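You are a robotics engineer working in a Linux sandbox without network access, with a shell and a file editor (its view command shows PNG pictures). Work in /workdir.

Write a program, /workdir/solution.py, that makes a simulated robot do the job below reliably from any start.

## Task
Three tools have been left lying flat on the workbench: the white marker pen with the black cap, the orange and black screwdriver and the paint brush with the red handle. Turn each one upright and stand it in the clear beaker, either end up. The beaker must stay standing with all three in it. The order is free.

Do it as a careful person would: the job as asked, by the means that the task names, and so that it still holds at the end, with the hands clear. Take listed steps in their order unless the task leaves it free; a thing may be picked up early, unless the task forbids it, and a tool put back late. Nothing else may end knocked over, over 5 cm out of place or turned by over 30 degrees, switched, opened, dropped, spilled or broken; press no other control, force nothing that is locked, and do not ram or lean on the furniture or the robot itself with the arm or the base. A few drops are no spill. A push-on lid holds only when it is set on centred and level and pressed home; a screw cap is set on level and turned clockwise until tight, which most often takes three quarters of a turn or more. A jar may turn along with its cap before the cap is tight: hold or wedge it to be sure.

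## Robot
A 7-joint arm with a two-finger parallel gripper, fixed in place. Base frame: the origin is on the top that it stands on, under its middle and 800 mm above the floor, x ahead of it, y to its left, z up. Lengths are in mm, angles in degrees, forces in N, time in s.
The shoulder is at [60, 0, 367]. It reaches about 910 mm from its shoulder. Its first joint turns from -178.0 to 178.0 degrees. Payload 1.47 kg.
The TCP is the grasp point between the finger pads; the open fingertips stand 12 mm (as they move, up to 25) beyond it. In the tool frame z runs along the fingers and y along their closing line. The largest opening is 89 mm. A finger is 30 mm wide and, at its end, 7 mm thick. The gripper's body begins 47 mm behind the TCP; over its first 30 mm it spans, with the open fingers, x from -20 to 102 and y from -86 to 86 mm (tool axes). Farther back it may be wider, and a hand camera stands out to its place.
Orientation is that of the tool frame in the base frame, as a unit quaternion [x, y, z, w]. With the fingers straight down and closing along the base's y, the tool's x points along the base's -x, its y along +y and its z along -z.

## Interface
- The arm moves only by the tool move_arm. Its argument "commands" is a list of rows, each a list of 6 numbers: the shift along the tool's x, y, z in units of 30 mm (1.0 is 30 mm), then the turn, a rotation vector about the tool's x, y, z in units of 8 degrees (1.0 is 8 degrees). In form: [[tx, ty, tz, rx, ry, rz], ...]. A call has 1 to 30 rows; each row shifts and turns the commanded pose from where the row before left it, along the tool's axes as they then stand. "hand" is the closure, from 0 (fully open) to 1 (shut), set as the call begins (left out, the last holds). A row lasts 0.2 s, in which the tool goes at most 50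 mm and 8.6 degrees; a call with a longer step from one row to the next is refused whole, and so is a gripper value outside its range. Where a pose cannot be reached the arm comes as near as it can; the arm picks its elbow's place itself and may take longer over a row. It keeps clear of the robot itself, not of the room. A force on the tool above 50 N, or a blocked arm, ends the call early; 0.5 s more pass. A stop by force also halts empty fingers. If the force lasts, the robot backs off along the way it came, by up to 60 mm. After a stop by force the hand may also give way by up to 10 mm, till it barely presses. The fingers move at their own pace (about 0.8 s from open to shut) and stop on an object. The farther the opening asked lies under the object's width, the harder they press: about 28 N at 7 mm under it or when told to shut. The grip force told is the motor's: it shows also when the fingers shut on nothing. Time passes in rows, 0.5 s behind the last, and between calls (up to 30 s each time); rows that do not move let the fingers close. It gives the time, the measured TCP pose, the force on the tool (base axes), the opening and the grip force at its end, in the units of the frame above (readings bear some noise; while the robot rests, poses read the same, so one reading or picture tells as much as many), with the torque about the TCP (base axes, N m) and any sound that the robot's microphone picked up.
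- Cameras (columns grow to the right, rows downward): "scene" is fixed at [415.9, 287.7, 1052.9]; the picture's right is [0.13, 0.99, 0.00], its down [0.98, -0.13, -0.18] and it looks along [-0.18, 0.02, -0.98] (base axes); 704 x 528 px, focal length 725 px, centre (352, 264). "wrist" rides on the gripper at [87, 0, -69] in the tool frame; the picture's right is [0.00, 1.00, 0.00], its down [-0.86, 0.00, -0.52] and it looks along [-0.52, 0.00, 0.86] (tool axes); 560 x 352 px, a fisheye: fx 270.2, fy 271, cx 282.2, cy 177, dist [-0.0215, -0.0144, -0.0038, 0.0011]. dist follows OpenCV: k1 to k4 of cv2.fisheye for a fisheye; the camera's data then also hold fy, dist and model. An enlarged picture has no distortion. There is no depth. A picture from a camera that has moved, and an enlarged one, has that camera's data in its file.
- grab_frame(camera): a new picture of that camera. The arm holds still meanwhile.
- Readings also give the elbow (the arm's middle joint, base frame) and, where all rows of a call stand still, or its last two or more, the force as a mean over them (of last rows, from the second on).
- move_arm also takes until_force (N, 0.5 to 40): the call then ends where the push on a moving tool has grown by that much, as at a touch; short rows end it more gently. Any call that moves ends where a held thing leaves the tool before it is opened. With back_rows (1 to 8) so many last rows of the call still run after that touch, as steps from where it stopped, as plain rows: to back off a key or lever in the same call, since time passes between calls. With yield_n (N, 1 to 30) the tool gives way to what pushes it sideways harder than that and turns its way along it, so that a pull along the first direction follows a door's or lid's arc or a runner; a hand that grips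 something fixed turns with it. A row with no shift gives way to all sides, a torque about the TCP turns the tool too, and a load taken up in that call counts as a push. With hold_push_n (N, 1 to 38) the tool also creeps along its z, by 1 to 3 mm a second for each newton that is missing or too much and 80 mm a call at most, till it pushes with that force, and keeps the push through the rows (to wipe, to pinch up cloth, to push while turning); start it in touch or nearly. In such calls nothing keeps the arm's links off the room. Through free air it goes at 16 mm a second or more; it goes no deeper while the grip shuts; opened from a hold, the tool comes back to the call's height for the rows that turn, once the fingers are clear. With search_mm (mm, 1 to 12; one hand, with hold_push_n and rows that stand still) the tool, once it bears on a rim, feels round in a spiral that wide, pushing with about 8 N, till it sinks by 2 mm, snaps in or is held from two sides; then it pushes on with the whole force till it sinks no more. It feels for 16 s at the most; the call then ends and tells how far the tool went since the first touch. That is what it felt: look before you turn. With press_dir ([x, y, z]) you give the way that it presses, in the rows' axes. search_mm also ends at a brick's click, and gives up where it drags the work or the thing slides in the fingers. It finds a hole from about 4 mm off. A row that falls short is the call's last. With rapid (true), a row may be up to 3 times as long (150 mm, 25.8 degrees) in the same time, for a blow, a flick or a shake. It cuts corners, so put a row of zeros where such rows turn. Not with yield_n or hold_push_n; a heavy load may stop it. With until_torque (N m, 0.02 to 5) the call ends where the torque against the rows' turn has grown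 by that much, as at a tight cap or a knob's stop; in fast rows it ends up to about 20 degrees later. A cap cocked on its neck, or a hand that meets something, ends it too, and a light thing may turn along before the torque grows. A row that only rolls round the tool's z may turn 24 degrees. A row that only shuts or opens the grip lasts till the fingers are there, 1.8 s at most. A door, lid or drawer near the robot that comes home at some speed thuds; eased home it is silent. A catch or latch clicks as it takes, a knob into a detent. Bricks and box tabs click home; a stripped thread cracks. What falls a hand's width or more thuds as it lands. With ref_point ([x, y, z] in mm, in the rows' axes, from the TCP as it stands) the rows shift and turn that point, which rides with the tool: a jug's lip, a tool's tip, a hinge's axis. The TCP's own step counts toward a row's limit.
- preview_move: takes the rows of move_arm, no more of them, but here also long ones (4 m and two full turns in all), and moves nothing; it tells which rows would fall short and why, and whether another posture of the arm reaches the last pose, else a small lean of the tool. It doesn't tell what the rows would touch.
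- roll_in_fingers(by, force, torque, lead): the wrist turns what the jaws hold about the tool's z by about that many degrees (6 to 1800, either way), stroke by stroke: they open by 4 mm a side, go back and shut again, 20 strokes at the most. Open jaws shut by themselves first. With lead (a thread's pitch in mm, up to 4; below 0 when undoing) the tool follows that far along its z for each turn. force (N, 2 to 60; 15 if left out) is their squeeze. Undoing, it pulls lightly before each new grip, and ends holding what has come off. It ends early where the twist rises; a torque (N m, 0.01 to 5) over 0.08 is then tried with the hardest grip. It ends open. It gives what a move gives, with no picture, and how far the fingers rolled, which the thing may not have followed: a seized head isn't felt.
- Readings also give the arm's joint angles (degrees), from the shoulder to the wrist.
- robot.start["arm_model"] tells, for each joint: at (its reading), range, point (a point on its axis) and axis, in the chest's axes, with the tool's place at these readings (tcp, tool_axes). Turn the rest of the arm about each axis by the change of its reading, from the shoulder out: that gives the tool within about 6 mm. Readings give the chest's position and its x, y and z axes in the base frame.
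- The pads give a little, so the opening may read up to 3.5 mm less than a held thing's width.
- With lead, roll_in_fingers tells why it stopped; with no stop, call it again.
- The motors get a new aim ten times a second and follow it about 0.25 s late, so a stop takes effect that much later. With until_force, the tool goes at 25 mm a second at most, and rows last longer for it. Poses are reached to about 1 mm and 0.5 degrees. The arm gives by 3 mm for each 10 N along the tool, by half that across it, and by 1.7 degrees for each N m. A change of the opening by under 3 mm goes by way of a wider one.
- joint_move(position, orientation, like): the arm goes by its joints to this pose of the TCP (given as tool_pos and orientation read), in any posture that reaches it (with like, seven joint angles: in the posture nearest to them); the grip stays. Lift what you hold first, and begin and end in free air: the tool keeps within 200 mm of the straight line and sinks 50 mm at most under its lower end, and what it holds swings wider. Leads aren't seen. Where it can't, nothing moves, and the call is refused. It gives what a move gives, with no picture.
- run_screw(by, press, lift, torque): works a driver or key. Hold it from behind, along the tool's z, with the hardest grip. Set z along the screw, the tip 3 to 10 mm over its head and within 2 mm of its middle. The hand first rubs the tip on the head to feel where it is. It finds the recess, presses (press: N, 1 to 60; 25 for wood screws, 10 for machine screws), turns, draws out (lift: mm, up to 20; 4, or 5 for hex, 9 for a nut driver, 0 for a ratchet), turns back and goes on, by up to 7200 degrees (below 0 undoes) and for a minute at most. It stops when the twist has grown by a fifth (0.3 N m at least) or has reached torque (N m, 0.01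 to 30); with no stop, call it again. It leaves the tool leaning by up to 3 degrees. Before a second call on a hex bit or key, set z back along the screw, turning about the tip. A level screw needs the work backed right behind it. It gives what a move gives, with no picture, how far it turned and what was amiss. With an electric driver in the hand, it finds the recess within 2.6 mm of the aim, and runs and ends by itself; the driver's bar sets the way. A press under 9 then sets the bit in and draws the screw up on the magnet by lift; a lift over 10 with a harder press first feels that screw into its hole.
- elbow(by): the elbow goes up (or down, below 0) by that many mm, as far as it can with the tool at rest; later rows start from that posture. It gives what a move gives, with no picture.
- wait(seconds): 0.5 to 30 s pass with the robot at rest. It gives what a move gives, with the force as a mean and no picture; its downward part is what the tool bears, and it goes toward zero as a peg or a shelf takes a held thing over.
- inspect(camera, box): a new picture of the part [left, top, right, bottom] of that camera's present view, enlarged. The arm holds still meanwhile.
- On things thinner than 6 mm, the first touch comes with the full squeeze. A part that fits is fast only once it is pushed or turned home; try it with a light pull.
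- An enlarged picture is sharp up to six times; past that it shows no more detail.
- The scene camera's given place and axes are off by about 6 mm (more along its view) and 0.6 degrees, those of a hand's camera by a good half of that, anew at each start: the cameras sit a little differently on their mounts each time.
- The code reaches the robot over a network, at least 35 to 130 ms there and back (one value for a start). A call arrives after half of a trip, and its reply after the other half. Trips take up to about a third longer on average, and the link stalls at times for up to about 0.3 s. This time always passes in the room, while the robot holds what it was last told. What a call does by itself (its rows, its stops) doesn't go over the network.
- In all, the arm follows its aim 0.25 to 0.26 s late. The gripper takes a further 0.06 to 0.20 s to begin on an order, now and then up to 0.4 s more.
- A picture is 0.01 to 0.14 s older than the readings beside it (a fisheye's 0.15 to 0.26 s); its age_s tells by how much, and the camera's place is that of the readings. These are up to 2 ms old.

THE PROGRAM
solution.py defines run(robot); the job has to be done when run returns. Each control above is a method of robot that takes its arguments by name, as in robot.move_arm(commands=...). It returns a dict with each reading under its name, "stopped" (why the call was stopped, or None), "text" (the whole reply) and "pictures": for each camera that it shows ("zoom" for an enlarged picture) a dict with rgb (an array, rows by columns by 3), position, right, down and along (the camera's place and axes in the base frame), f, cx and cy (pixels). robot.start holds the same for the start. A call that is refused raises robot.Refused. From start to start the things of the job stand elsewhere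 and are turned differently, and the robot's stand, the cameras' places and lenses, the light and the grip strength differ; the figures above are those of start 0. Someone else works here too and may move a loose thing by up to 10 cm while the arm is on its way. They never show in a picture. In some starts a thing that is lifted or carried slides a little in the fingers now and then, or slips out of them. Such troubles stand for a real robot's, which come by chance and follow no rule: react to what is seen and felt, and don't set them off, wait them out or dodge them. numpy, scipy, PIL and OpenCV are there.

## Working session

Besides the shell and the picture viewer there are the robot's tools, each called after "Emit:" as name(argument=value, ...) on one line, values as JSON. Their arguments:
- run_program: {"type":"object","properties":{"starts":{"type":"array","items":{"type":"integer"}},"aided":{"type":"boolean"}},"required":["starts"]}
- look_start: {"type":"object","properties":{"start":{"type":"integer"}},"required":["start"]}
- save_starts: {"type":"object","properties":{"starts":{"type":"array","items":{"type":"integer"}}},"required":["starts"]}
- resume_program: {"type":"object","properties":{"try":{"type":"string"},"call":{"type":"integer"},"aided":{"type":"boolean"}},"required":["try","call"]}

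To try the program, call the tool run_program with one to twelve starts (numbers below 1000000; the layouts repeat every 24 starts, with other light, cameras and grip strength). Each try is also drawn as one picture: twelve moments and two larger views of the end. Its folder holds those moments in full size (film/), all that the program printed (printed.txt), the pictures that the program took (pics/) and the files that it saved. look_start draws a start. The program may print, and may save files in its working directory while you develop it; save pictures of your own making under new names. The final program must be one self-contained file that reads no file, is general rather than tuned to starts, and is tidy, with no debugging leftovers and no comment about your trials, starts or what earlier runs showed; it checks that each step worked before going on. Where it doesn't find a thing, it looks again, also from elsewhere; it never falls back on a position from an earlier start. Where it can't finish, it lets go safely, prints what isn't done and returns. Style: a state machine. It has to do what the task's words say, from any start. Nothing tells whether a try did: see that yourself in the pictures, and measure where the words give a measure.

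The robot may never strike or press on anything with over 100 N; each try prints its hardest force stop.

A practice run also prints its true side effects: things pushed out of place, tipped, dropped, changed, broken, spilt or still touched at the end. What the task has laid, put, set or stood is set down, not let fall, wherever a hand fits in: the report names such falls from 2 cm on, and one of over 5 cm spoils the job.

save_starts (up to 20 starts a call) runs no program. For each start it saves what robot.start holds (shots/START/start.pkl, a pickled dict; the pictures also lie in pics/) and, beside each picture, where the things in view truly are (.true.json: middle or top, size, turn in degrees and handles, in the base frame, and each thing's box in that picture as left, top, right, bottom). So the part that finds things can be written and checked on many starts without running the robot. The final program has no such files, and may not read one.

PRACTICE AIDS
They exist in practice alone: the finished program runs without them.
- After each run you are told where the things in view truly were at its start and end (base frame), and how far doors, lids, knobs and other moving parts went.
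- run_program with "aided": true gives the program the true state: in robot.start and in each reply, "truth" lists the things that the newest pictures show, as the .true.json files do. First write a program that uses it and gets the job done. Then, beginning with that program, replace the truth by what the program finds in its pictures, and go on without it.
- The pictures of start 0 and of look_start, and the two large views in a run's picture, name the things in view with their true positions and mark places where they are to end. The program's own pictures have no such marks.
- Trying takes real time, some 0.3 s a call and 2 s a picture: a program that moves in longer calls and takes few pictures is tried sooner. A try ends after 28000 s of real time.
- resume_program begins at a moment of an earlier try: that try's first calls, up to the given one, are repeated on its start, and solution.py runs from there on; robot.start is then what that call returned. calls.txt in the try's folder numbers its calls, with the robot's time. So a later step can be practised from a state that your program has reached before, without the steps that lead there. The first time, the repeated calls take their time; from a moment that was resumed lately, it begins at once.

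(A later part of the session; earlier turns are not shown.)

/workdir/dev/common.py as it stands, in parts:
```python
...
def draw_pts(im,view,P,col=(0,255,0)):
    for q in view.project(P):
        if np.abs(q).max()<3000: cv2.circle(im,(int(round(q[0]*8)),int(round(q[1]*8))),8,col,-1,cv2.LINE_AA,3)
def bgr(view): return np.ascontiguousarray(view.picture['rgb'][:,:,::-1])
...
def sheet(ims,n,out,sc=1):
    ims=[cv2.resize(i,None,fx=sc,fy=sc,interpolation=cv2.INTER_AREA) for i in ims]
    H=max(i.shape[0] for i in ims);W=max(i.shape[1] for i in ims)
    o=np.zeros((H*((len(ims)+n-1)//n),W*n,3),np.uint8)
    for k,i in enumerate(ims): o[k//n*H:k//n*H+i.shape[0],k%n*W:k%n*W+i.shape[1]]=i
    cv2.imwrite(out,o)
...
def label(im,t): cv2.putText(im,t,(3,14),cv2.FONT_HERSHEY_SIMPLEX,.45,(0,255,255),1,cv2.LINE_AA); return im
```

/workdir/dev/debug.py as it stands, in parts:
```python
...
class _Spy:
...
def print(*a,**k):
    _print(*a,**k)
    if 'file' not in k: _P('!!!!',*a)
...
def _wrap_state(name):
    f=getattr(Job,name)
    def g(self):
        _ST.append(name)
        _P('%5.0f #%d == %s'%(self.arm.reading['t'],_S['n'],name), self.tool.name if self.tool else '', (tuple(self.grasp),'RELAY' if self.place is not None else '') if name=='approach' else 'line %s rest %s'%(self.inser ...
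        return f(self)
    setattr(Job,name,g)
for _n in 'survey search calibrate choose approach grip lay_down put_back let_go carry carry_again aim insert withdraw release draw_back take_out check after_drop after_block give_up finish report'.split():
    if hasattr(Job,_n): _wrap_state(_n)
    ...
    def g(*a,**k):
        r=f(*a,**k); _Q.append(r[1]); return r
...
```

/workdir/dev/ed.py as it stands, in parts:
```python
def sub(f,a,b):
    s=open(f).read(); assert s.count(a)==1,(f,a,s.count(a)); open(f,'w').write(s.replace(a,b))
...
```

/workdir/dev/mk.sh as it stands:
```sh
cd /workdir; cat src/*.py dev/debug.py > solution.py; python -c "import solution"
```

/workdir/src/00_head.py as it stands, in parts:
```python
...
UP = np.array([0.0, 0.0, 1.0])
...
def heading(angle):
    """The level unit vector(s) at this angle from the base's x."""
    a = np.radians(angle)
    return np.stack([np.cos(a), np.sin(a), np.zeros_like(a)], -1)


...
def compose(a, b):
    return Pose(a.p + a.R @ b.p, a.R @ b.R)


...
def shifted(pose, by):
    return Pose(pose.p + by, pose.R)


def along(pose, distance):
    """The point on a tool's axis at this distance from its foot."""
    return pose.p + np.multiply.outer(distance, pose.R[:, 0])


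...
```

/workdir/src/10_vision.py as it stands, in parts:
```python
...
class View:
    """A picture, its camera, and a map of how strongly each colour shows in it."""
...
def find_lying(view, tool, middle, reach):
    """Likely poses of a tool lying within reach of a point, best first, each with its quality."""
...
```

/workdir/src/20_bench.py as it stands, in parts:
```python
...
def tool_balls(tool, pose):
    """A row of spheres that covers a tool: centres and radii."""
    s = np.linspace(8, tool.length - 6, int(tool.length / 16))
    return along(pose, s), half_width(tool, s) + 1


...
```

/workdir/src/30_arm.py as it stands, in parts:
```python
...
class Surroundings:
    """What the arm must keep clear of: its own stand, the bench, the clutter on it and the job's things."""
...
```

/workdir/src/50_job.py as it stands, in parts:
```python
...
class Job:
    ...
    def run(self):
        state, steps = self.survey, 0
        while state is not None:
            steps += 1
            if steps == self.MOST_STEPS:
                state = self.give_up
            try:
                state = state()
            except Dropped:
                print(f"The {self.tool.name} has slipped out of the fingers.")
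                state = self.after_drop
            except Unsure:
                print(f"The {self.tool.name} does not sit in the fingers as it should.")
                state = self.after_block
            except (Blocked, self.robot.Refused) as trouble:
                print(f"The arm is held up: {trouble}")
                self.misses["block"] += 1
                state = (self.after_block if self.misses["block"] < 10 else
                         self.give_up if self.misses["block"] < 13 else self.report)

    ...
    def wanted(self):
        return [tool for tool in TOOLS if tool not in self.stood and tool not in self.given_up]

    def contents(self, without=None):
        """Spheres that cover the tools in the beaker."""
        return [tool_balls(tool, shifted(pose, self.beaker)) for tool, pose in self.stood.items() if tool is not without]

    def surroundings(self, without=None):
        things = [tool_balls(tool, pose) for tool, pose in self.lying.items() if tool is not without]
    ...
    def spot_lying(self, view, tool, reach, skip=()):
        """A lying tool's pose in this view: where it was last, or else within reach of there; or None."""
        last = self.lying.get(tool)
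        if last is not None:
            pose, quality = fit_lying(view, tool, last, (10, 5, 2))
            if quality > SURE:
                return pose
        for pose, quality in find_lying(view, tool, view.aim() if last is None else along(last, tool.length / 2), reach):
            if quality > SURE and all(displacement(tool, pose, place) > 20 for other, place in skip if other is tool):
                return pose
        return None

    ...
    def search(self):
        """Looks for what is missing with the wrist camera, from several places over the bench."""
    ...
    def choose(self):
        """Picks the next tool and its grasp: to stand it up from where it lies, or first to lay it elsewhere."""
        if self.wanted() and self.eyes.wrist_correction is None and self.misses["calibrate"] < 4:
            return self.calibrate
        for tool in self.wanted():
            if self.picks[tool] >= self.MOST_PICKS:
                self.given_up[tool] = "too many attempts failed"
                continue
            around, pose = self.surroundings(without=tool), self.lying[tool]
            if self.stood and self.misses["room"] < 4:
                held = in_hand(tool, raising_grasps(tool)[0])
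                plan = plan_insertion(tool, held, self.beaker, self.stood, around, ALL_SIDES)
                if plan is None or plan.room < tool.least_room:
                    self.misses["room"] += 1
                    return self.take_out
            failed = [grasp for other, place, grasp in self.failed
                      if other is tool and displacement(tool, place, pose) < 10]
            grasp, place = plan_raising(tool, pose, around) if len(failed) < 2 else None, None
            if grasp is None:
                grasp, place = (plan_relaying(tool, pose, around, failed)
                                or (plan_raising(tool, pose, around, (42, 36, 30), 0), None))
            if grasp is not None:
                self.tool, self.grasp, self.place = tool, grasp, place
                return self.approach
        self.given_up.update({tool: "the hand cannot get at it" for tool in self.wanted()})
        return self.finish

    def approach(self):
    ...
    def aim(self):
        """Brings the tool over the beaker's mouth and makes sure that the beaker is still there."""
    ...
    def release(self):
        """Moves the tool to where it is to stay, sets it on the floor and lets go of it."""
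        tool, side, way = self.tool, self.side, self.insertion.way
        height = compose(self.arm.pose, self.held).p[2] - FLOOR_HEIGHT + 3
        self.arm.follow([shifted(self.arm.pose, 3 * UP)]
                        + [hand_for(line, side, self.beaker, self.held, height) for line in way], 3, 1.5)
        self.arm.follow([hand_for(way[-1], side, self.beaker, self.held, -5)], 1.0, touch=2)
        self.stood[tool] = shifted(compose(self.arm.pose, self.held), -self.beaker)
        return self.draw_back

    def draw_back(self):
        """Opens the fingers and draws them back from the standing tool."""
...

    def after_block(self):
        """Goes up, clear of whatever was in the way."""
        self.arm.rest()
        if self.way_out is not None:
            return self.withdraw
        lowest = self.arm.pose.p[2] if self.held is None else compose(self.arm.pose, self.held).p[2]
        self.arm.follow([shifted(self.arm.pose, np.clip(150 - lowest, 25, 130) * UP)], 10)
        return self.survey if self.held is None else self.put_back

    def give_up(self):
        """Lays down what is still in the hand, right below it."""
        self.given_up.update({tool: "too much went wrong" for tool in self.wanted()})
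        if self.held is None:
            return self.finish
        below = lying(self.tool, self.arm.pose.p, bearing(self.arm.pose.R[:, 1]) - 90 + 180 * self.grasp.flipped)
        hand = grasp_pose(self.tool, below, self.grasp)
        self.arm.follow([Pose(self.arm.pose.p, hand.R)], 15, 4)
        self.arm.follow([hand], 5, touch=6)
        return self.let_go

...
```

```bash
cd /workdir; cat src/40_plans.py src/45_beaker.py; cat dev/common.py; cat dev/ed.py
```

```text
# ---------------------------------------------------------------- plans

# at: distance from the foot.  lean: of the wrist, along the tool and away from the camera.  roll: about the tool.
# flipped: the camera is on the side of the tool's top, not of its foot.
Grasp = namedtuple("Grasp", "at lean roll flipped")
LOOK_HEIGHT = 115.0


def grip_width(tool, at):
    return 2 * half_width(tool, at + np.linspace(-15, 15, 7)).max()


def open_width(tool, at):
    return grip_width(tool, at) + 18


def pad_depth(tool, grasp):
    """How far the pads' lowest corner can reach under the tool's axis and stay just off the bench."""
    roll, height = np.radians(abs(grasp.roll)), np.interp(grasp.at, (0, tool.length), tool.rest)
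    return min((height - 1.3 - (open_width(tool, grasp.at) / 2 + 6) * np.sin(roll)) / np.cos(roll), 13.0)


def grasp_pose(tool, pose, grasp):
    """The hand's pose with the pads round a lying tool."""
    direction = heading(bearing(pose.R[:, 0]) + 180 * grasp.flipped)
    roll = rotation(pose.R[:, 0] * grasp.roll)
    R = roll @ hand_axes(direction, grasp.lean)
    depth, slope = pad_depth(tool, grasp), np.tan(np.radians(grasp.lean)) + 1e-9
    ahead = np.clip(depth * (1 / slope - slope) / 2, -14, 14)
    corner = along(pose, grasp.at) + ahead * direction - depth * roll @ UP
    return Pose(corner - R @ [-15 * np.sign(slope), 0, finger_reach(grip_width(tool, grasp.at))], R)


def in_hand(tool, grasp):
    """A tool's pose in the hand's frame, as it is gripped."""
    pose = lying(tool, (0, 0), 0)
    return compose(inverse(grasp_pose(tool, pose, grasp)), Pose(pose.p, pose.R @ rotation([grasp.roll, 0, 0])))


def descent(hand):
    """The poses by which the hand comes down to a grasp, or goes up from it in reverse."""
    return [shifted(hand, height * UP) for height in (LOOK_HEIGHT, 70, 30, 0)]


def rate_grasps(tool, poses, grasps, surroundings):
    """Joint margins and gaps, by pose and grasp."""
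    plans = [descent(grasp_pose(tool, pose, grasp)) for pose in poses for grasp in grasps]
    opening = max(open_width(tool, grasp.at) for grasp in grasps)
    margin, gap = surroundings.rate(plans, opening, on_bench=True)
    return margin.reshape(len(poses), -1), gap.reshape(len(poses), -1)


def raising_grasps(tool, leans=(42,)):
    """The grasps from which a tool can be stood up, the best first."""
    grasps = [Grasp(tool.grip, lean, roll, False) for lean in leans for roll in (0, -4, 4, -8, 8)]
    return sorted((grasp for grasp in grasps if pad_depth(tool, grasp) > 4.5),
                  key=lambda grasp: abs(grasp.roll) / 2 - grasp.lean)


def plan_raising(tool, pose, surroundings, leans=(42, 36), least_gap=12):
    """A grasp from which the tool can be stood up, or None."""
    grasps = raising_grasps(tool, leans)
    (margin,), (gap,) = rate_grasps(tool, [pose], grasps, surroundings)
    easy = (margin > 4) & (gap > least_gap)
    return grasps[np.argmax(easy)] if easy.any() else None


def free_spots(tool, surroundings, count=150):
    """Poses in which the tool would lie well clear on bare bench, the roomiest first."""
    bench = surroundings.bench
    middles = bench.grid[::6, ::6][bench.room[::6, ::6] > 40]
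    distance = np.linalg.norm(middles - surroundings.kinematics.shoulder, axis=1)
    middles = middles[(distance > 300) & (distance < 680)]
    angles = np.arange(0, 360, 15.0)
    s = np.linspace(0, tool.length, 9)
    points = middles[:, None, None] + (s - tool.length / 2)[:, None] * heading(angles)[:, None]
    room = bench.look_up(bench.room, points)
    for x, y, radius, _ in surroundings.posts:
        room = np.minimum(room, np.hypot(points[..., 0] - x, points[..., 1] - y) - radius - 15)
    for centres, radii in surroundings.things:
        room = np.minimum(room, (np.linalg.norm(points[..., None, :2] - centres[:, :2], axis=-1) - radii).min(-1))
    room = (room - half_width(tool, s)).min(2)
    ranked = np.argsort(-room.ravel())[:int((room > 12).sum())]
    spread = ranked[np.unique((np.linspace(0, 1, count) ** 2 * (len(ranked) - 1)).astype(int))] if len(ranked) else []
    return [(lying(tool, middles[i // len(angles)], angles[i % len(angles)]), room.flat[i]) for i in spread]


def plan_laying(tool, pose, grasps, merits, surroundings):
    """One of these grasps, and a place to which it can bring the tool to be stood up from there; or None."""
    spots = free_spots(tool, surroundings)
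    if not grasps or not spots:
        return None
    places, room = zip(*spots)
    next_margin, next_gap = rate_grasps(tool, places, raising_grasps(tool), surroundings)
    ease = np.where((next_margin > 7) & (next_gap > 18),
                    np.minimum(next_margin, 20) / 2 + np.minimum(next_gap, 40) / 2, -np.inf).max(1)
    ease += np.minimum(room, 55) - [np.linalg.norm(along(place, tool.length / 2) - along(pose, tool.length / 2)) / 30
                                    + angle_between(place.R, pose.R) / 20 for place in places]
    good = [i for i in np.argsort(-ease)[:24] if np.isfinite(ease[i])]
    if not good:
        return None
    margin, gap = rate_grasps(tool, [places[i] for i in good], grasps, surroundings)
    total = np.where((margin > 3) & (gap > 12), ease[good][:, None] + merits, -np.inf)
    place, grasp = np.unravel_index(np.argmax(total), total.shape)
    return (grasps[grasp], places[good[place]]) if np.isfinite(total.max()) else None


def plan_relaying(tool, pose, surroundings, failed):
    """A grasp and a new place for a tool that cannot be stood up from where it lies, or None.

    Grasps like those that have failed there come last.
    """
    grasps, merits = [], []
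    for rank, at in enumerate(tool.balance):
        choices = product((-25, -12, 0, 12, 25, 38), (-15, -7, 0, 7, 15), (False, True))
        some = [grasp for choice in choices if pad_depth(tool, grasp := Grasp(at, *choice)) > 3.5]
        (margin,), (gap,) = rate_grasps(tool, [pose], some, surroundings)
        cost = [max(grasp.lean / 6, -grasp.lean / 2) + abs(grasp.roll) / 2 + 6 * rank
                + 15 * sum((other.at, other.flipped) == (at, grasp.flipped) for other in failed) for grasp in some]
        ease = np.minimum(margin, 15) + np.minimum(gap, 20) - cost
        grasps += some
        merits += list(np.where((margin > -2) & (gap > -3), ease, -np.inf))
    usable = [i for i in np.argsort(merits)[::-1][:16] if np.isfinite(merits[i])]
    return plan_laying(tool, pose, [grasps[i] for i in usable], [merits[i] for i in usable], surroundings)


def camera_at(point, angle, lean=CAMERA_LEAN):
    """The hand's pose with its camera at this point. With less lean, the view swings from down toward `angle`."""
    R = hand_axes(heading(angle), lean)
    return Pose(point - R @ CAMERA, R)


def watching(beaker, side):
    """The hand's pose for a view into the beaker from that side."""
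    return camera_at(beaker + 205 * heading(side) + 280 * UP, side + 180, -15)


# ---------------------------------------------------------------- room in the beaker

def swept_section(tool, distance):
    """Half width and half thickness, where the part that goes into the beaker counts as thick as it gets."""
    thickest = np.where(distance < RIM_HEIGHT, 33.0, distance)
    return half_width(tool, thickest), half_width(tool, thickest, thickness=True)


def room_in_beaker(tool, poses, contents):
    """The gaps to the wall and the contents of a tool standing in these poses: the least, and that at the mouth."""
    s = np.r_[np.linspace(8, 92, 6), np.arange(104, tool.length, 14.0)]
    width, radii = swept_section(tool, s)
    across = np.outer([-1, 1], width - radii)
    local = np.column_stack([np.tile(s, 2), across.ravel(), np.zeros(across.size)])
    centres, radii = poses.p[..., None, :] + local @ np.swapaxes(poses.R, -1, -2), np.tile(radii, 2)
    gaps = np.where(local[:, 0] < RIM_HEIGHT, BORE_RADIUS - np.linalg.norm(centres[..., :2], axis=-1), np.inf)
    for other, pose in contents.items():
        nearest = np.clip((centres - pose.p) @ pose.R[:, 0], 0, other.length)
        size = swept_section(other, nearest - 10)[0]
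        gaps = np.minimum(gaps, np.linalg.norm(centres - along(pose, nearest), axis=-1) - size)
    gaps = gaps - radii
    return gaps.min(-1), gaps[..., np.abs(local[:, 0] - RIM_HEIGHT) < 20].min(-1)


def roomiest_line(tool, contents, side):
    """The line (x, y at the floor; x, y at the mouth) with most room for the tool, that room and the line's merit."""
    def rooms(lines):
        return room_in_beaker(tool, standing(lines[..., :2], lines[..., 2:], side), contents)

    def merit(lines, _=None):
        least, mouth = rooms(lines)
        return least + mouth / 2 - np.linalg.norm(lines[..., :2] - lines[..., 2:], axis=-1) / 20

    line = climb(merit, np.tile(np.random.default_rng(0).uniform(-24, 24, (400, 2)), 2), 4.0)
    return line, rooms(line)[0], merit(line)


def ways_to_rest(tool, line, side, contents):
    """Ways (lists of lines) from the line of entry to a steady place at the wall that leaves room for the next tool."""
    foot, mouth = line[:2], line[2:]
    wall = BORE_RADIUS - swept_section(tool, np.array(50.0))[1] - 0.5

    def fits(trial):
        return room_in_beaker(tool, standing(trial[:2], trial[2:], side), contents)[0] > 0

    if not contents:
        return [[np.tile(-(wall + 1) * heading(side)[:2], 2)]]
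    if tool is not MARKER:
        return [[line]]
    ways = []
    for sense in (1, -1):
        way = [line]
        for turn in np.arange(0, 150, 4.0):
            trial = (wall - 0.5) * heading(bearing(mouth) + sense * np.array([max(turn - 38, 0), turn]))[:, :2].ravel()
            if turn > 20 and not fits(trial):
                break
            way.append(trial)
        ways.append(way[::-1][::4][::-1])
    return ways


Insertion = namedtuple("Insertion", "side line way room")
ALL_SIDES = np.arange(0, 360, 15.0)


def hand_for(line, side, beaker, held, height=0.0):
    """The hand's pose with the held tool on this line, drawn up along it by `height`."""
    pose = standing(line[:2], line[2:], side)
    return compose(Pose(beaker + along(pose, height), pose.R), inverse(held))


def plan_insertion(tool, held, beaker, contents, surroundings, sides):
    """The side, line and way to rest that suit both the beaker's contents and the arm, or None.

    The hand never reaches across a tool that already stands in the beaker.
    """
    entries = [roomiest_line(tool, contents, side) for side in (sides if tool is BRUSH else sides[:1])]
    options, plans, scores = [], [], []
    for side, (line, room, merit) in zip(sides, cycle(entries)):
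        if any((along(pose, other.grip)[:2] - line[2:]) @ heading(side)[:2] > 10 for other, pose in contents.items()):
            continue
        for way in ways_to_rest(tool, line, side, contents):
            rest = hand_for(way[-1], side, beaker, held)
            options.append(Insertion(side, line, way, room))
            plans.append([hand_for(line, side, beaker, held, height) for height in (110, 55, 0)]
                         + [rest, shifted(rest, 80 * heading(side))])
            inland = surroundings.bench.look_up(surroundings.bench.inland, beaker + 75 * heading(side))
            scores.append(3 * merit + len(way) / 2 + min(inland, 50) / (20 if contents else 6))
    if not options:
        return None
    margin, gap = surroundings.rate(plans, grip_width(tool, tool.grip) + 8)
    scores += np.minimum(margin, 25) / 3 + np.minimum(gap, 8) + np.minimum(gap, 25) / 6
    if not contents:    # the later tools come from about the same side, and lower
        around = [[shifted(hand_for(np.zeros(4), side + by, beaker, held), -10 * UP) for by in (-45, -20, 0, 20, 45)]
                  for side in sides]
        later_margin, later_gap = surroundings.rate(around, 30)
        scores += np.clip(later_margin, -20, 25) / 2 + np.minimum(later_gap, 12) / 2
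    scores = np.where((margin > 2) & (gap > -4), scores, -np.inf)
    return options[np.argmax(scores)] if np.isfinite(scores.max()) else None


def plan_taking_out(tool, pose, held, beaker, surroundings):
    """The side from which the hand can take hold of a standing tool, and the hand's pose for that; or None."""
    line = np.r_[pose.p[:2], at_mouth(pose)]
    sides = bearing(pose.R[:, 2]) + np.arange(0, 360, 180 if tool is BRUSH else 15)
    plans = [[shifted(hand_for(line, side, beaker, held), by * heading(side)) for by in (80, 30)]
             + [hand_for(line, side, beaker, held, height) for height in (0, 55, 115)] for side in sides]
    margin, gap = surroundings.rate(plans, open_width(tool, tool.grip))
    scores = np.where((margin > 2) & (gap > -7), np.minimum(margin, 25) / 3 + np.minimum(gap, 8), -np.inf)
    side = sides[np.argmax(scores)]
    return (side, hand_for(line, side, beaker, held)) if np.isfinite(scores.max()) else None

import sys,glob,pickle,json,time,os
for f in sorted(glob.glob('/workdir/src/*.py')): exec(compile(open(f).read(),f,'exec'))
np.set_printoptions(linewidth=200,suppress=True,precision=2)
TN={'screwdriver':'cross screwdriver','marker pen':'marker pen','paint brush':'grease brush'}
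def true_lying(tool,T):
    t=[a for a in T if a['name']==TN[tool.name]]
    if not t: return None
    t=t[0]; c=np.array(t['centre'],float)
    if tool is MARKER: return lying(tool,c+7.7*heading(t['yaw']+90.),t['yaw']-90.)
    return lying(tool,c,float(t['yaw']))
def draw_tool(im,view,tool,pose,col=(0,255,0)):
    P,N,C=outline(tool,pose,view.camera.p)
    for q in view.project(pose.p+P@pose.R.T):
        if np.abs(q).max()<3000: cv2.circle(im,(int(round(q[0]*8)),int(round(q[1]*8))),8,col,-1,cv2.LINE_AA,3)
def draw_pts(im,view,P,col=(0,255,0)):
    for q in view.project(P):
        if np.abs(q).max()<3000: cv2.circle(im,(int(round(q[0]*8)),int(round(q[1]*8))),8,col,-1,cv2.LINE_AA,3)
def bgr(view): return np.ascontiguousarray(view.picture['rgb'][:,:,::-1])
def load_pic(f):
    d=json.load(open(f[:-4]+'.json')); d['rgb']=cv2.imread(f)[:,:,::-1]
    return d
def sheet(ims,n,out,sc=1):
    ims=[cv2.resize(i,None,fx=sc,fy=sc,interpolation=cv2.INTER_AREA) for i in ims]
    H=max(i.shape[0] for i in ims);W=max(i.shape[1] for i in ims)
    o=np.zeros((H*((len(ims)+n-1)//n),W*n,3),np.uint8)
    for k,i in enumerate(ims): o[k//n*H:k//n*H+i.shape[0],k%n*W:k%n*W+i.shape[1]]=i
    cv2.imwrite(out,o)
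TOOL={t.name:t for t in TOOLS}
def load_log(run,kind=None):
    out=[]; idx={}
    for j in sorted(glob.glob(f'{run}/pics/*.json')):
        c=json.load(open(j))
        if 'position' in c and '/000_' not in j: idx.setdefault((tuple(c['position']),c.get('age_s'),c['f']),j[:-5]+'.png')
    for e in pickle.load(open(f'{run}/log.pkl','rb')):
        if kind and e['kind']!=kind: continue
        vs=[]
        for d in e['views']:
            c=d['picture']; f=idx.get((tuple(float(x) for x in c['position']),c.get('age_s'),c['f']))
            if f is None: f=[x for k,x in idx.items() if np.allclose(k[0],c['position'],atol=.06) and k[1]==c.get('age_s')][0]
            p=dict(d['picture']); p['rgb']=cv2.imread(f)[:,:,::-1]; v=View(p); v.camera=Pose(*d['camera']); v.blockers=d.get('blockers',[]); v.file=f; vs.append(v)
        e['views']=vs; e['run']=run; out.append(e)
    return out
def true_of(view,name): return next((a for a in view.picture.get('truth') or [] if a['name']==name),None)
def label(im,t): cv2.putText(im,t,(3,14),cv2.FONT_HERSHEY_SIMPLEX,.45,(0,255,255),1,cv2.LINE_AA); return im
def sub(f,a,b):
    s=open(f).read(); assert s.count(a)==1,(f,a,s.count(a)); open(f,'w').write(s.replace(a,b))
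def between(f,a,b,new):
    s=open(f).read(); assert s.count(a)==1,(f,a,s.count(a)); i=s.index(a); j=s.index(b,i) if b else len(s); open(f,'w').write(s[:i]+new+s[j:])
```

```bash
cd /workdir; grep -n -A22 "FORCED" runs/014_start1201/trace.txt | cut -c1-200 | head -60; ls runs/014_start1201 runs/014_start1201/pics | head -120
```

```text
57:      FORCED DROP
58-!!!! The marker pen has slipped out of the fingers.
59-  132 #76 == after_drop marker pen 
60-  132 #76 == after_block marker pen 
61-  135 #78 == survey marker pen 
62-      beaker [379.2 335.4] q 0.39/6 last 0.39 err [ 0.6 -0.5]
63-      lying marker pen None q 0.47/72 last 0.18 
64-      lying paint brush (array([499.3, 706.1]), -73) q 0.93/1 last 0.93 err [3.2 2.9 0.5] tilt 0.0 (true 0)
65-  138 #80 == survey marker pen 
66-      beaker [379.3 335.5] q 0.41/6 last 0.41 err [ 0.7 -0.4]
67-      lying marker pen None q 0.41/72 last 0.10 
68-      lying paint brush (array([499.4, 706. ]), -73) q 0.94/1 last 0.94 err [3.2 2.8 0.5] tilt 0.0 (true 0)
69-  145 #83 == search marker pen 
70-      lying marker pen None q 0.29/72 last 0.10 
71-      lying marker pen None q 0.38/72 last 0.12 
72-      lying marker pen None q 0.38/72 last 0.23 
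73-      lying marker pen None q 0.35/72 last 0.08 
74-      lying marker pen None q 0.45/72 last 0.34 
75-      lying marker pen None q 0.29/72 last 0.15 
76-  178 #101 == check marker pen 
77-      beaker [379.2 336. ] q 0.74/6 last 0.74 err [0.6 0.1]
78-      beaker [378.3 336.1] q 0.72/6 last 0.72 err [-0.2  0.2]
79-      standing screwdriver q 0.83 foot [ -0.1 -12.4   1.4] mouth [  0.2 -13.4] was [ -0.  -12.4] [  0.3 -13.3] err [-0.  -3.6  0.4] tilt 89.4 (true 93)
runs/014_start1201:
calls.txt
film
film.png
log.pkl
pics
printed.txt
solution.py
trace.txt

runs/014_start1201/pics:
000_scene.json
000_scene.png
000_wrist.json
000_wrist.png
002_scene.json
002_scene.png
006_zoom.json
006_zoom.png
011_zoom.json
011_zoom.png
015_zoom.json
015_zoom.png
017_scene.json
017_scene.png
019_scene.json
019_scene.png
024_zoom.json
024_zoom.png
029_zoom.json
029_zoom.png
038_zoom.json
038_zoom.png
042_zoom.json
042_zoom.png
046_zoom.json
046_zoom.png
055_zoom.json
055_zoom.png
064_scene.json
064_scene.png
067_zoom.json
067_zoom.png
072_zoom.json
072_zoom.png
077_zoom.json
077_zoom.png
082_zoom.json
082_zoom.png
091_zoom.json
091_zoom.png
100_scene.json
100_scene.png
103_scene.json
103_scene.png
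106_zoom.json
106_zoom.png
110_zoom.json
110_zoom.png
113_zoom.json
113_zoom.png
117_zoom.json
117_zoom.png
120_zoom.json
120_zoom.png
124_zoom.json
124_zoom.png
127_zoom.json
127_zoom.png
131_zoom.json
131_zoom.png
134_zoom.json
134_zoom.png
139_zoom.json
139_zoom.png
147_zoom.json
147_zoom.png
151_zoom.json
151_zoom.png
154_zoom.json
154_zoom.png
162_zoom.json
162_zoom.png
171_scene.json
171_scene.png
174_zoom.json
174_zoom.png
177_zoom.json
177_zoom.png
```

```bash
cd /workdir; grep -n -B3 -A14 "FORCED" runs/014_start1206/trace.txt | cut -c1-200 | head -60; echo; grep -n -B6 -A6 "held up" runs/014_start1207/trace.txt | cut -c1-220; grep -n "slipped\|FORCED" runs/014_start1207/trace.txt
```

```text
31-      held q 0.93 foot moved [-0.6  0.9 -5. ] turn [ 0.  -2.2 -0.6] err [-0.7  1.8  0.8] tilt 89.5 (true 92)
32-      beaker [355.3 444.7] q 0.52/6 last 0.51 err [-3.6  1.4]
33-   66 #39 == insert screwdriver 
34:      FORCED DROP
35-      [stop] #41 move_arm stopped in row 2: the force on the tool changed by as much a F [-0.6, 0.3, 0.3] z 213.1 w 6.0
36-      [stop] #42 move_arm stopped in row 3: the force on the tool changed by as much a F [0.5, 0.3, 1.5] z 213.1 w 6.0
37-      held q 0.07 foot moved [-0.5 -2.8 -6.9] turn [-0.  -3.   1.2] err [-5.4  3.4 73.7] tilt 87.5 (true 94)
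38-!!!! The screwdriver does not sit in the fingers as it should.
39-   77 #44 == after_block screwdriver 
40-   78 #45 == withdraw screwdriver 
41-   82 #47 == put_back screwdriver 
42-   82 #47 == lay_down screwdriver 
43-      route: top 231 inland 125 turn 104.0
44-   92 #51 == let_go screwdriver 
45-   96 #54 == survey screwdriver 
46-      beaker None q 0.13/6 last 0.00 
47-      lying screwdriver (array([299. ,  63.8]), 102) q 0.87/4 last 0.34 err [-1.1 -0.5 -4.2] tilt -3.0 (true 4)
48-      lying marker pen (array([536.8, 309.6]), 144) q 0.84/73 last 0.27 err [-0.7  0.4  0.3] tilt 0.0 (true 0)

209-      lying paint brush (array([557.3, 418.3]), -163) q 0.70/1 last 0.70 err [-0.8 -0.6  0.5] tilt 0.0 (true 0)
210-  475 #286 == grip paint brush 
211-!!!! The paint brush has slipped out of the fingers.
212-  482 #292 == after_drop paint brush 
213-  482 #292 == after_block paint brush 
214-      [stop] #294 move_arm stopped in row 1: the held thing left the tool; the commanded pose is now the measured one F [-0.3, 0.5, 1.4] z 107.4 w 0.0
215:!!!! The arm is held up: stopped in row 1: the held thing left the tool; the commanded pose is now the measured one
216-  483 #294 == after_block paint brush 
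217-  486 #296 == survey paint brush 
218-      beaker [389.6 305.2] q 0.37/6 last 0.37 err [-0.6  1. ]
219-      lying paint brush (array([562.3, 398.2]), -170) q 0.78/1 last 0.78 err [ 1.2 -1.3  0.5] tilt 0.0 (true 0)
220-  490 #298 == check paint brush 
221-      beaker [390.5 303.9] q 0.70/6 last 0.70 err [ 0.3 -0.3]
67:!!!! The marker pen has slipped out of the fingers.
88:      FORCED DROP
89:!!!! The marker pen has slipped out of the fingers.
172:!!!! The paint brush has slipped out of the fingers.
193:      FORCED DROP
194:!!!! The paint brush has slipped out of the fingers.
211:!!!! The paint brush has slipped out of the fingers.
249:!!!! The paint brush has slipped out of the fingers.
267:!!!! The paint brush has slipped out of the fingers.
```

```bash
cd /workdir; cat > /tmp/a.py <<'E'
exec(open('dev/common.py').read())
r='runs/014_start1201/pics/'
ims=[cv2.imread(r+f+'.png') for f in ['100_scene','106_zoom','110_zoom','113_zoom','117_zoom','120_zoom']]
print([i.shape for i in ims])
ims=[cv2.resize(i,(int(i.shape[1]*528/i.shape[0]),528)) for i in ims]
sheet(ims,3,'/tmp/s.png',0.9)
E
python /tmp/a.py; sed -n 160,300p runs/014_start1207/trace.txt | cut -c1-180
```

```text
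[(528, 704, 3), (560, 560, 3), (560, 560, 3), (560, 560, 3), (560, 560, 3), (560, 560, 3)]
  358 #220 == check paint brush 
      beaker [389.9 303.8] q 0.67/6 last 0.67 err [ 0.7 -0.4]
      beaker [389.1 303.7] q 0.69/6 last 0.69 err [-0.1 -0.5]
      standing marker pen q 0.75 foot [14.  15.7  5.6] mouth [23.7 -0.3] was [14.1 15.9] [23.7 -0.3] err [-0.4 -1.1  0.5] tilt 78.0 (true 78)
      standing screwdriver q 0.72 foot [  4.1 -12.4   2.1] mouth [  3.8 -12.6] was [  4.  -12.4] [  3.9 -12.6] err [ 0.2 -4.   1.1] tilt 89.8 (true 93)
  368 #226 == choose paint brush 
      plan paint brush side 135 room 3.7
  368 #226 == approach paint brush ((147.0, 42, 0, False), '')
      lying paint brush (array([646.2, 372.1]), 135) q 0.96/1 last 0.96 err [-0.7 -0.5  0.5] tilt 0.0 (true 0)
      lying paint brush (array([646.7, 371.5]), 135) q 0.66/1 last 0.66 err [ 0.3 -0.7  0.5] tilt 0.0 (true 0)
  382 #234 == grip paint brush 
      [stop] #240 move_arm stopped in row 4: the held thing left the tool; the commanded pose is now the measured one F [0.8, -0.6, -1.1] z 108.7 w 0.0
!!!! The paint brush has slipped out of the fingers.
  390 #240 == after_drop paint brush 
  390 #240 == after_block paint brush 
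  393 #242 == survey paint brush 
      beaker [389.6 303.6] q 0.56/6 last 0.56 err [ 0.4 -0.6]
      lying paint brush (array([628.7, 363.8]), 128) q 0.92/1 last 0.92 err [ 2.4 -1.5  0.5] tilt 0.0 (true 0)
  399 #245 == check paint brush 
      beaker [390.1 303.8] q 0.69/6 last 0.69 err [ 0.9 -0.4]
      beaker [389.  303.9] q 0.71/6 last 0.71 err [-0.2 -0.3]
      standing marker pen q 0.73 foot [13.9 15.6  5.4] mouth [23.7 -0.3] was [14.  15.7] [23.7 -0.3] err [-0.4 -1.1  0.3] tilt 78.0 (true 78)
      standing screwdriver q 0.72 foot [  4.  -12.4   1.9] mouth [  3.8 -12.7] was [  4.1 -12.4] [  3.8 -12.6] err [ 0.3 -4.   0.9] tilt 89.8 (true 93)
  411 #251 == choose paint brush 
      plan paint brush side 135 room 3.7
  411 #251 == approach paint brush ((147.0, 36, 0, False), '')
      lying paint brush (array([626. , 364.1]), 128) q 0.97/1 last 0.97 err [-0.4 -1.2  0.5] tilt 0.0 (true 0)
      lying paint brush (array([626.3, 363.7]), 128) q 0.71/1 last 0.71 err [ 0.4 -1.2  0.5] tilt 0.0 (true 0)
  428 #259 == grip paint brush 
      held q 1.00 foot moved [ 0.9  0.3 -5.4] turn [ 0.  -2.1 -0. ] err [-0.1 -0.6  1.5] tilt 2.0 (true 2)
  436 #267 == carry paint brush 
      plan paint brush side 135 room 3.7
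      route: top 223 inland 110 turn 164.0
      FORCED DROP
!!!! The paint brush has slipped out of the fingers.
  444 #268 == after_drop paint brush 
  444 #268 == after_block paint brush 
  447 #270 == survey paint brush 
      beaker [389.4 305.7] q 0.43/6 last 0.43 err [-0.8  1.5]
      lying paint brush (array([558.6, 418. ]), -163) q 0.76/3 last 0.18 err [ 0.4 -0.7  0.5] tilt 0.0 (true 0)
  451 #273 == check paint brush 
      beaker [390.2 303.7] q 0.67/6 last 0.67 err [-0.  -0.5]
      beaker [389.2 303.6] q 0.63/6 last 0.63 err [-1.  -0.6]
      standing marker pen q 0.74 foot [14.  15.7  5.7] mouth [23.7 -0.3] was [13.9 15.6] [23.7 -0.3] err [-0.2 -1.3  0.5] tilt 78.0 (true 78)
      standing screwdriver q 0.71 foot [  4.  -12.4   2.1] mouth [  3.9 -12.7] was [  4.  -12.4] [  3.8 -12.7] err [ 0.4 -4.3  1.1] tilt 89.8 (true 93)
  463 #279 == choose paint brush 
      plan paint brush side 135 room 3.7
  463 #279 == approach paint brush ((79.0, 0, 0, False), 'RELAY')
      lying paint brush (array([558. , 418.1]), -163) q 0.82/1 last 0.82 err [-0.  -1.   0.5] tilt 0.0 (true 0)
      lying paint brush (array([557.3, 418.3]), -163) q 0.70/1 last 0.70 err [-0.8 -0.6  0.5] tilt 0.0 (true 0)
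  475 #286 == grip paint brush 
!!!! The paint brush has slipped out of the fingers.
  482 #292 == after_drop paint brush 
  482 #292 == after_block paint brush 
      [stop] #294 move_arm stopped in row 1: the held thing left the tool; the commanded pose is now the measured one F [-0.3, 0.5, 1.4] z 107.4 w 0.0
!!!! The arm is held up: stopped in row 1: the held thing left the tool; the commanded pose is now the measured one
  483 #294 == after_block paint brush 
  486 #296 == survey paint brush 
      beaker [389.6 305.2] q 0.37/6 last 0.37 err [-0.6  1. ]
      lying paint brush (array([562.3, 398.2]), -170) q 0.78/1 last 0.78 err [ 1.2 -1.3  0.5] tilt 0.0 (true 0)
  490 #298 == check paint brush 
      beaker [390.5 303.9] q 0.70/6 last 0.70 err [ 0.3 -0.3]
      beaker [389.3 303.4] q 0.64/6 last 0.64 err [-0.8 -0.8]
      standing marker pen q 0.75 foot [14.  15.6  5.5] mouth [23.8 -0.4] was [14.  15.7] [23.7 -0.3] err [-0.1 -1.4  0.3] tilt 77.9 (true 78)
      standing screwdriver q 0.72 foot [  3.9 -12.5   2.2] mouth [  3.9 -12.6] was [  4.  -12.4] [  3.9 -12.7] err [ 0.6 -4.2  1.2] tilt 89.9 (true 93)
  500 #304 == choose paint brush 
      plan paint brush side 135 room 3.7
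  500 #304 == approach paint brush ((79.0, 0, 0, False), 'RELAY')
      lying paint brush (array([561.9, 398.7]), -169) q 0.83/1 last 0.83 err [ 0.8 -1.2  0.5] tilt 0.0 (true 0)
      lying paint brush (array([561.3, 398.9]), -170) q 0.68/1 last 0.68 err [ 0.1 -0.9  0.5] tilt 0.0 (true 0)
  513 #311 == grip paint brush 
  519 #317 == lay_down paint brush 
      route: top 89 inland 174 turn 38.0
  526 #321 == let_go paint brush 
  530 #324 == survey paint brush 
      beaker [389.5 302.7] q 0.57/6 last 0.57 err [ 0.3 -0.4]
      lying paint brush (array([619.5, 402.6]), 165) q 0.91/1 last 0.91 err [ 1.5 -1.1  0.5] tilt 0.0 (true 0)
  534 #326 == check paint brush 
      beaker [390.3 303.2] q 0.68/6 last 0.68 err [1.1 0. ]
      beaker [389.  302.9] q 0.69/6 last 0.69 err [-0.2 -0.3]
      standing marker pen q 0.74 foot [13.8 15.4  4.9] mouth [23.8 -0.3] was [14.  15.6] [23.8 -0.4] err [-0.4 -0.8 -0.2] tilt 78.1 (true 78)
      standing screwdriver q 0.70 foot [  4.1 -12.5   1.8] mouth [  4.  -12.8] was [  3.9 -12.5] [  3.9 -12.6] err [ 0.5 -5.   0.8] tilt 89.8 (true 93)
  542 #332 == choose paint brush 
      plan paint brush side 135 room 3.9
  542 #332 == approach paint brush ((147.0, 42, 0, False), '')
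      lying paint brush (array([617.6, 402.6]), 165) q 0.99/1 last 0.99 err [-0.4 -1.5  0.5] tilt 0.0 (true 0)
      lying paint brush (array([617.9, 402.4]), 165) q 0.65/1 last 0.65 err [ 0.1 -1.2  0.5] tilt 0.0 (true 0)
  556 #340 == grip paint brush 
      [stop] #344 move_arm stopped in row 4: the held thing left the tool; the commanded pose is now the measured one F [0.1, -0.7, 0.2] z 106.7 w 0.3
!!!! The paint brush has slipped out of the fingers.
  562 #344 == after_drop paint brush 
  562 #344 == after_block paint brush 
  565 #346 == survey paint brush 
      beaker [389.5 302.8] q 0.57/6 last 0.57 err [ 0.3 -0.4]
      lying paint brush (array([614.9, 398.8]), 163) q 0.90/1 last 0.90 err [ 1.  -0.3  0.5] tilt 0.0 (true 0)
  569 #348 == check paint brush 
      beaker [390.1 302.9] q 0.69/6 last 0.69 err [ 1.  -0.3]
      beaker [389.3 303. ] q 0.68/6 last 0.68 err [ 0.1 -0.2]
      standing marker pen q 0.74 foot [13.9 15.9  5.7] mouth [23.6  0.2] was [13.8 15.4] [23.8 -0.3] err [-0.3 -0.5  0.6] tilt 78.1 (true 78)
      standing screwdriver q 0.72 foot [  4.1 -12.3   2.1] mouth [  4.  -12.6] was [  4.1 -12.5] [  4.  -12.8] err [ 0.7 -4.8  1.1] tilt 89.8 (true 93)
  580 #354 == choose paint brush 
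      plan paint brush side 135 room 3.8
  580 #354 == approach paint brush ((147.0, 42, 0, False), '')
      lying paint brush (array([613.3, 398.8]), 163) q 0.98/1 last 0.98 err [-0.6 -0.6  0.5] tilt 0.0 (true 0)
      lying paint brush (array([613.6, 398.6]), 162) q 0.62/1 last 0.62 err [-0.2 -0.1  0.5] tilt 0.0 (true 0)
  593 #361 == grip paint brush 
      [stop] #366 move_arm stopped in row 4: the held thing left the tool; the commanded pose is now the measured one F [-0.2, -0.3, 0.4] z 110.6 w 0.0
!!!! The paint brush has slipped out of the fingers.
  599 #366 == after_drop paint brush 
  599 #366 == after_block paint brush 
  602 #368 == survey paint brush 
      beaker [389.5 302.8] q 0.57/6 last 0.57 err [ 0.3 -0.4]
      lying paint brush (array([604. , 390.6]), 158) q 0.94/1 last 0.94 err [ 1.4 -0.2  0.5] tilt 0.0 (true 0)
  606 #370 == check paint brush 
      beaker [390.1 303.2] q 0.69/6 last 0.69 err [0.9 0. ]
      beaker [389.  302.9] q 0.70/6 last 0.69 err [-0.1 -0.3]
      standing marker pen q 0.72 foot [13.8 15.4  5.2] mouth [23.7 -0.1] was [13.9 15.9] [23.6  0.2] err [-0.6 -0.6  0.1] tilt 78.3 (true 78)
      standing screwdriver q 0.73 foot [  4.1 -12.4   2. ] mouth [  4.  -12.6] was [  4.1 -12.3] [  4.  -12.6] err [ 0.4 -4.7  1. ] tilt 89.9 (true 93)
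  616 #376 == choose paint brush 
      plan paint brush side 135 room 3.8
  616 #376 == approach paint brush ((147.0, 42, 0, False), '')
      lying paint brush (array([602.1, 390.3]), 158) q 0.99/1 last 0.99 err [-0.4 -0.6  0.5] tilt 0.0 (true 0)
      lying paint brush (array([602.8, 390.2]), 158) q 0.70/1 last 0.70 err [ 0.5 -0.2  0.5] tilt 0.0 (true 0)
  631 #384 == grip paint brush 
      held q 1.00 foot moved [-0.3  0.2  0.2] turn [0.  0.1 0.1] err [-0.  -0.9 -0. ] tilt -0.2 (true 0)
  637 #390 == carry paint brush 
      plan paint brush side 135 room 3.8
      route: top 223 inland 112 turn 174.0
      held q 1.00 foot moved [ 0.5 -1.3 -2.5] turn [ 0.  -1.   0.3] err [-0.5 -1.1  0.1] tilt 88.7 (true 90)
      beaker [389.6 303.4] q 0.62/6 last 0.62 err [0.4 0.2]
      plan paint brush side 135 room 3.8
  646 #393 == aim paint brush line [-11.8  12.  -11.9  12.1] rest [-11.8  12.  -11.9  12.1]
      held q 1.00 foot moved [ 0.4 -1.5 -1.5] turn [ 0.  -0.6  0.3] err [-0.1 -0.4 -0. ] tilt 89.3 (true 89)
      beaker [389.7 303.5] q 0.62/6 last 0.62 err [0.5 0.3]
  652 #399 == insert paint brush 
      held q 0.96 foot moved [ 0.4 -1.4 -1.6] turn [ 0.  -0.6  0.3] err [-0.2 -1.  -0.1] tilt 89.9 (true 89)
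      beaker [389.9 303. ] q 0.59/6 last 0.59 err [ 0.7 -0.1]
  661 #403 == release paint brush 
      [stop] #405 move_arm stopped in row 14: the force on the tool changed by as much  F [0.3, -0.6, 0.1] z 151.5 w 51.3
  666 #405 == draw_back paint brush 
  670 #408 == survey paint brush 
```

View /tmp/s.png

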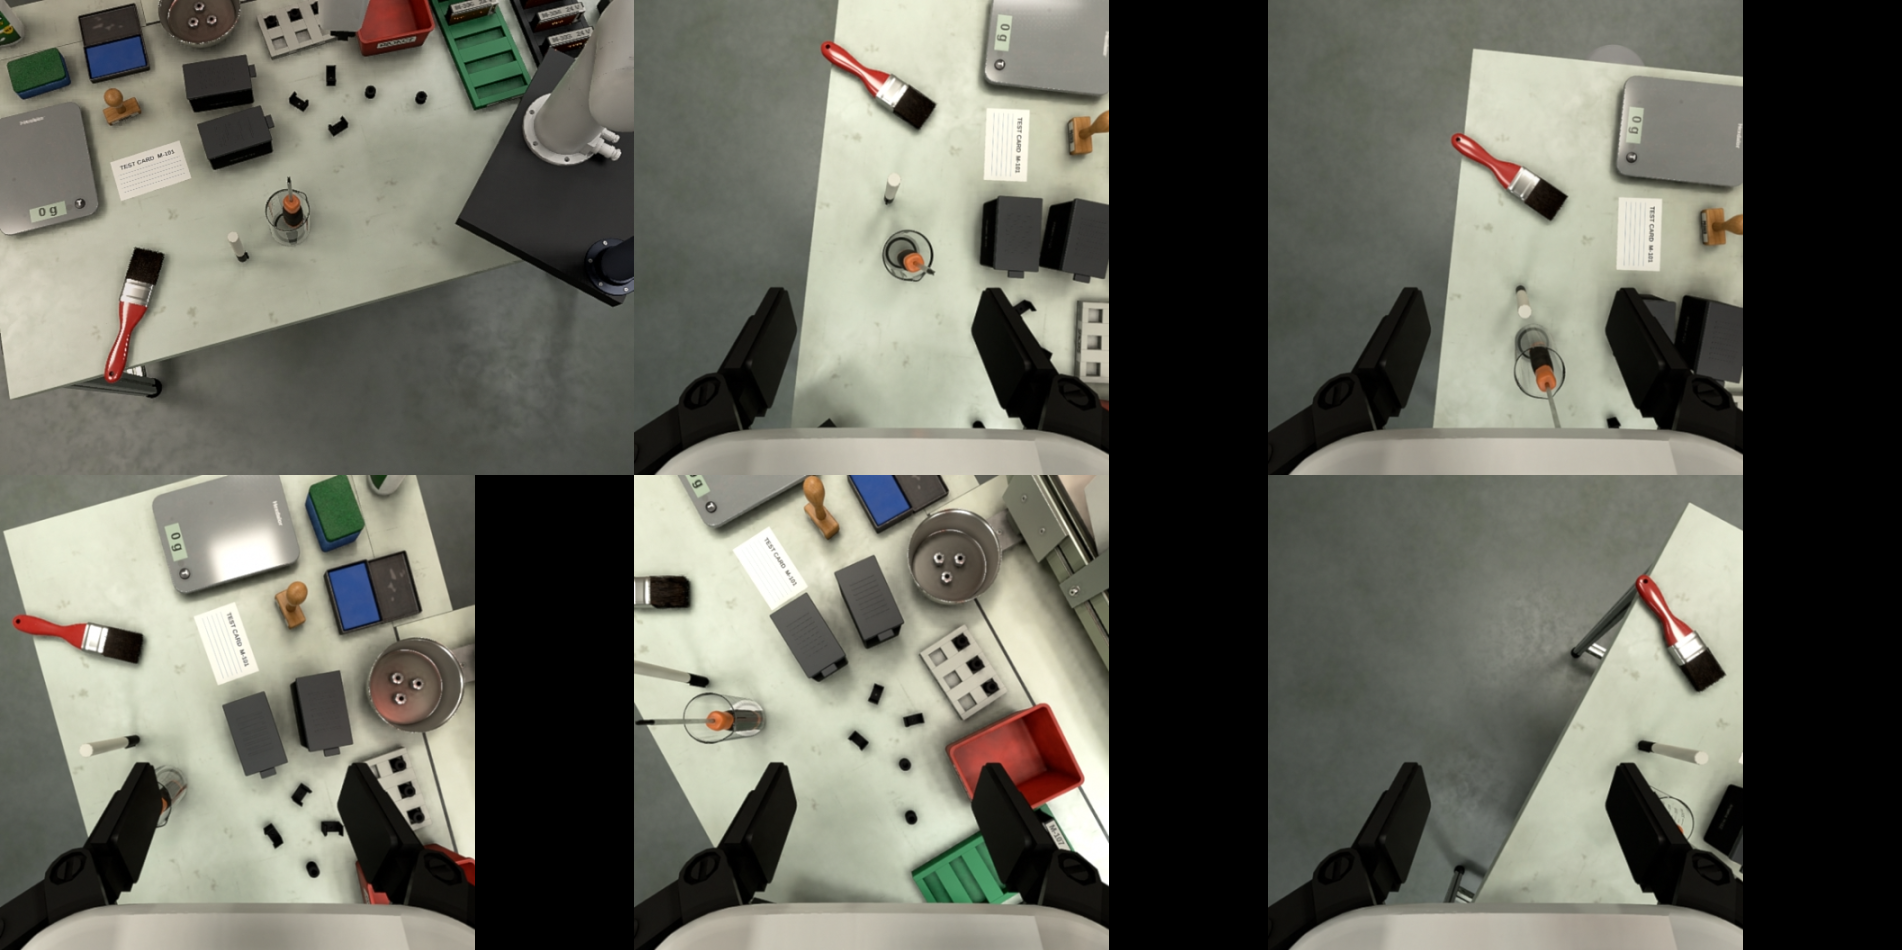

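```bash
cd /workdir; python - <<'E'
import glob,re
for f in sorted(glob.glob('runs/*/trace.txt')):
    L=open(f).read().split('\n'); st=None
    for i,l in enumerate(L):
        m=re.match(r'\s*\d+ #\d+ == (\w+) (.*)',l)
        if m: st=m.group(1)
        if 'slipped' in l and not any('FORCED' in x for x in L[i-3:i]):
            s=re.search(r' z ([\d.]+)',L[i-1]); print(f.split('/')[1],st,l[9:22],s and s.group(1))
E
grep -h "held q" runs/01[1-4]*/trace.txt | python -c "
import sys,re,numpy as np
V=[]
for l in sys.stdin:
    m=re.search(r'q ([\d.]+) foot moved \[(.*?)\] turn \[(.*?)\]',l); V.append([float(m.group(1))]+[float(x) for x in m.group(2).split()+m.group(3).split()])
V=np.array(V); print(len(V)); print(np.percentile(V,[0,1,5,50,95,99,100],axis=0).round(2))"
```

```text
009_start10 lay_down marker pen ha 43.2
009_start9 grip screwdriver h 45.5
010_start5 lay_down paint brush h 49.3
010_start5 grip paint brush h 107.8
010_start6 grip marker pen ha None
010_start6 lay_down marker pen ha None
010_start6 lay_down paint brush h 103.2
010_start6 grip paint brush h 53.9
010_start9 grip screwdriver h None
011_start10 grip screwdriver h 112.4
011_start10 grip marker pen ha None
011_start6 grip marker pen ha None
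012_start26 lay_down paint brush h 102.5
013_start50 grip marker pen ha None
013_start52 grip paint brush h 106.6
013_start52 grip paint brush h 105.3
013_start53 grip screwdriver h None
013_start58 grip screwdriver h None
013_start58 grip paint brush h 108.8
013_start59 grip screwdriver h None
013_start59 grip marker pen ha 74.2
014_start1207 grip marker pen ha 71.1
014_start1207 grip paint brush h 108.7
014_start1207 grip paint brush h None
014_start1207 grip paint brush h 106.7
014_start1207 grip paint brush h 110.6
460
[[  0.07  -8.8   -2.9  -22.6    0.    -9.5   -1.4 ]
 [  0.63  -6.42  -2.5  -20.54  -0.    -8.6   -1.1 ]
 [  0.73  -2.8   -1.8   -9.72   0.    -4.01  -0.6 ]
 [  0.91  -0.1   -0.1   -0.9    0.    -0.4    0.  ]
 [  1.     1.3    1.4    1.9    0.     0.9    0.8 ]
 [  1.     1.9    2.     2.95   0.     1.34   1.  ]
 [  1.     2.2    2.5    4.6    0.     2.2    1.5 ]]
```

```bash
cd /workdir; cp -r src /tmp/src_014; python - <<'E'
exec(open('dev/ed.py').read())
f='src/50_job.py'
sub(f,'''                print(f"The {self.tool.name} does not sit in the fingers as it should.")
                state = self.after_block
            except (Blocked, self.robot.Refused) as trouble:
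                print(f"The arm is held up: {trouble}")
''','''                print(f"The {self.tool.name} does not sit in the fingers as it should.")
                state = self.after_slide
            except (Blocked, self.robot.Refused, ValueError, LookupError) as trouble:
                print(f"The step '{state.__name__}' has failed: {trouble}")
''')
sub(f,'''        self.given_up.update({tool: "the hand cannot get at it" for tool in self.wanted()})
        return self.finish
''','''        self.given_up.update({tool: "the hand cannot get at it" for tool in self.wanted()})
        return self.start_over if self.given_up and not self.misses["round"] else self.finish
''')
sub(f,'''    def after_block(self):
''','''    def after_slide(self):
        """A tool in the beaker may have slid far down in the fingers, so it is to be drawn out farther."""
        if self.way_out is not None:
            self.way_out = shifted(self.way_out, (self.tool.length - self.grasp.at) * UP)
        return self.after_block

    def after_block(self):
''')
sub(f,'''    def give_up(self):
''','''    def start_over(self):
        """Gives what was given up a second chance, now that the other tools are out of the way."""
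        self.misses["round"] += 1
        self.given_up, self.mistaken, self.failed = {}, [], []
        return self.survey

    def give_up(self):
''')
sub(f,'''        self.stood[tool] = shifted(compose(self.arm.pose, self.held), -self.beaker)
        return self.draw_back
''','''        self.stood[tool] = shifted(compose(self.arm.pose, self.held), -self.beaker)
        self.misses["block"] = 0
        return self.draw_back
''')
sub('dev/debug.py',"after_drop after_block give_up","after_drop after_slide after_block start_over give_up")
sub('dev/debug.py',"    setattr(Job,name,g)\nfor _n","    g.__name__=name; setattr(Job,name,g)\nfor _n")
E
awk 'length>120{print FILENAME":"FNR": "length}' src/*.py; python -c "import pyflakes" ; python -c "import pycodestyle"
```

```text
src/50_job.py:55: 121
src/50_job.py:93: 121Traceback (most recent call last):
  File "<string>", line 1, in <module>
    import pyflakes
ModuleNotFoundError: No module named 'pyflakes'
Traceback (most recent call last):
  File "<string>", line 1, in <module>
    import pycodestyle
ModuleNotFoundError: No module named 'pycodestyle'
```

```bash
cd /workdir; python - <<'E'
exec(open('dev/ed.py').read())
f='src/50_job.py'
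sub(f,'''        self.given_up.update({tool: "too much went wrong" for tool in self.wanted()})
''','''        self.misses["round"] += 1
        self.given_up.update({tool: "too much went wrong" for tool in self.wanted()})
''')
sub(f,'''        return [tool_balls(tool, shifted(pose, self.beaker)) for tool, pose in self.stood.items() if tool is not without]
''','''        return [tool_balls(tool, shifted(pose, self.beaker))
                for tool, pose in self.stood.items() if tool is not without]
''')
sub(f,'''        for pose, quality in find_lying(view, tool, view.aim() if last is None else along(last, tool.length / 2), reach):
''','''        middle = view.aim() if last is None else along(last, tool.length / 2)
        for pose, quality in find_lying(view, tool, middle, reach):
''')
E
cat > /tmp/a.py <<'E'
exec(open('dev/common.py').read())
ims=[]
for k in range(12):
    s=pickle.load(open(f'shots/{k}/start.pkl','rb')); v=View(s['pictures']['scene']); im=bgr(v)
    M,H=Surroundings.PLATE_MIDDLE,Surroundings.PLATE_HALF
    c=[M+H*np.array([a,b,0]) for a,b in ((1,1),(1,-1),(-1,-1),(-1,1),(1,1))]
    for a,b in zip(c,c[1:]): draw_pts(im,v,np.linspace(a,b,40))
    draw_pts(im,v,np.array([-95,175,0])+35*heading(np.arange(0,360,15.)),(0,0,255))
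    ims.append(label(im,str(k)))
sheet(ims,4,'/tmp/s.png',0.68)
E
python /tmp/a.py
```

```text
(no output)
```

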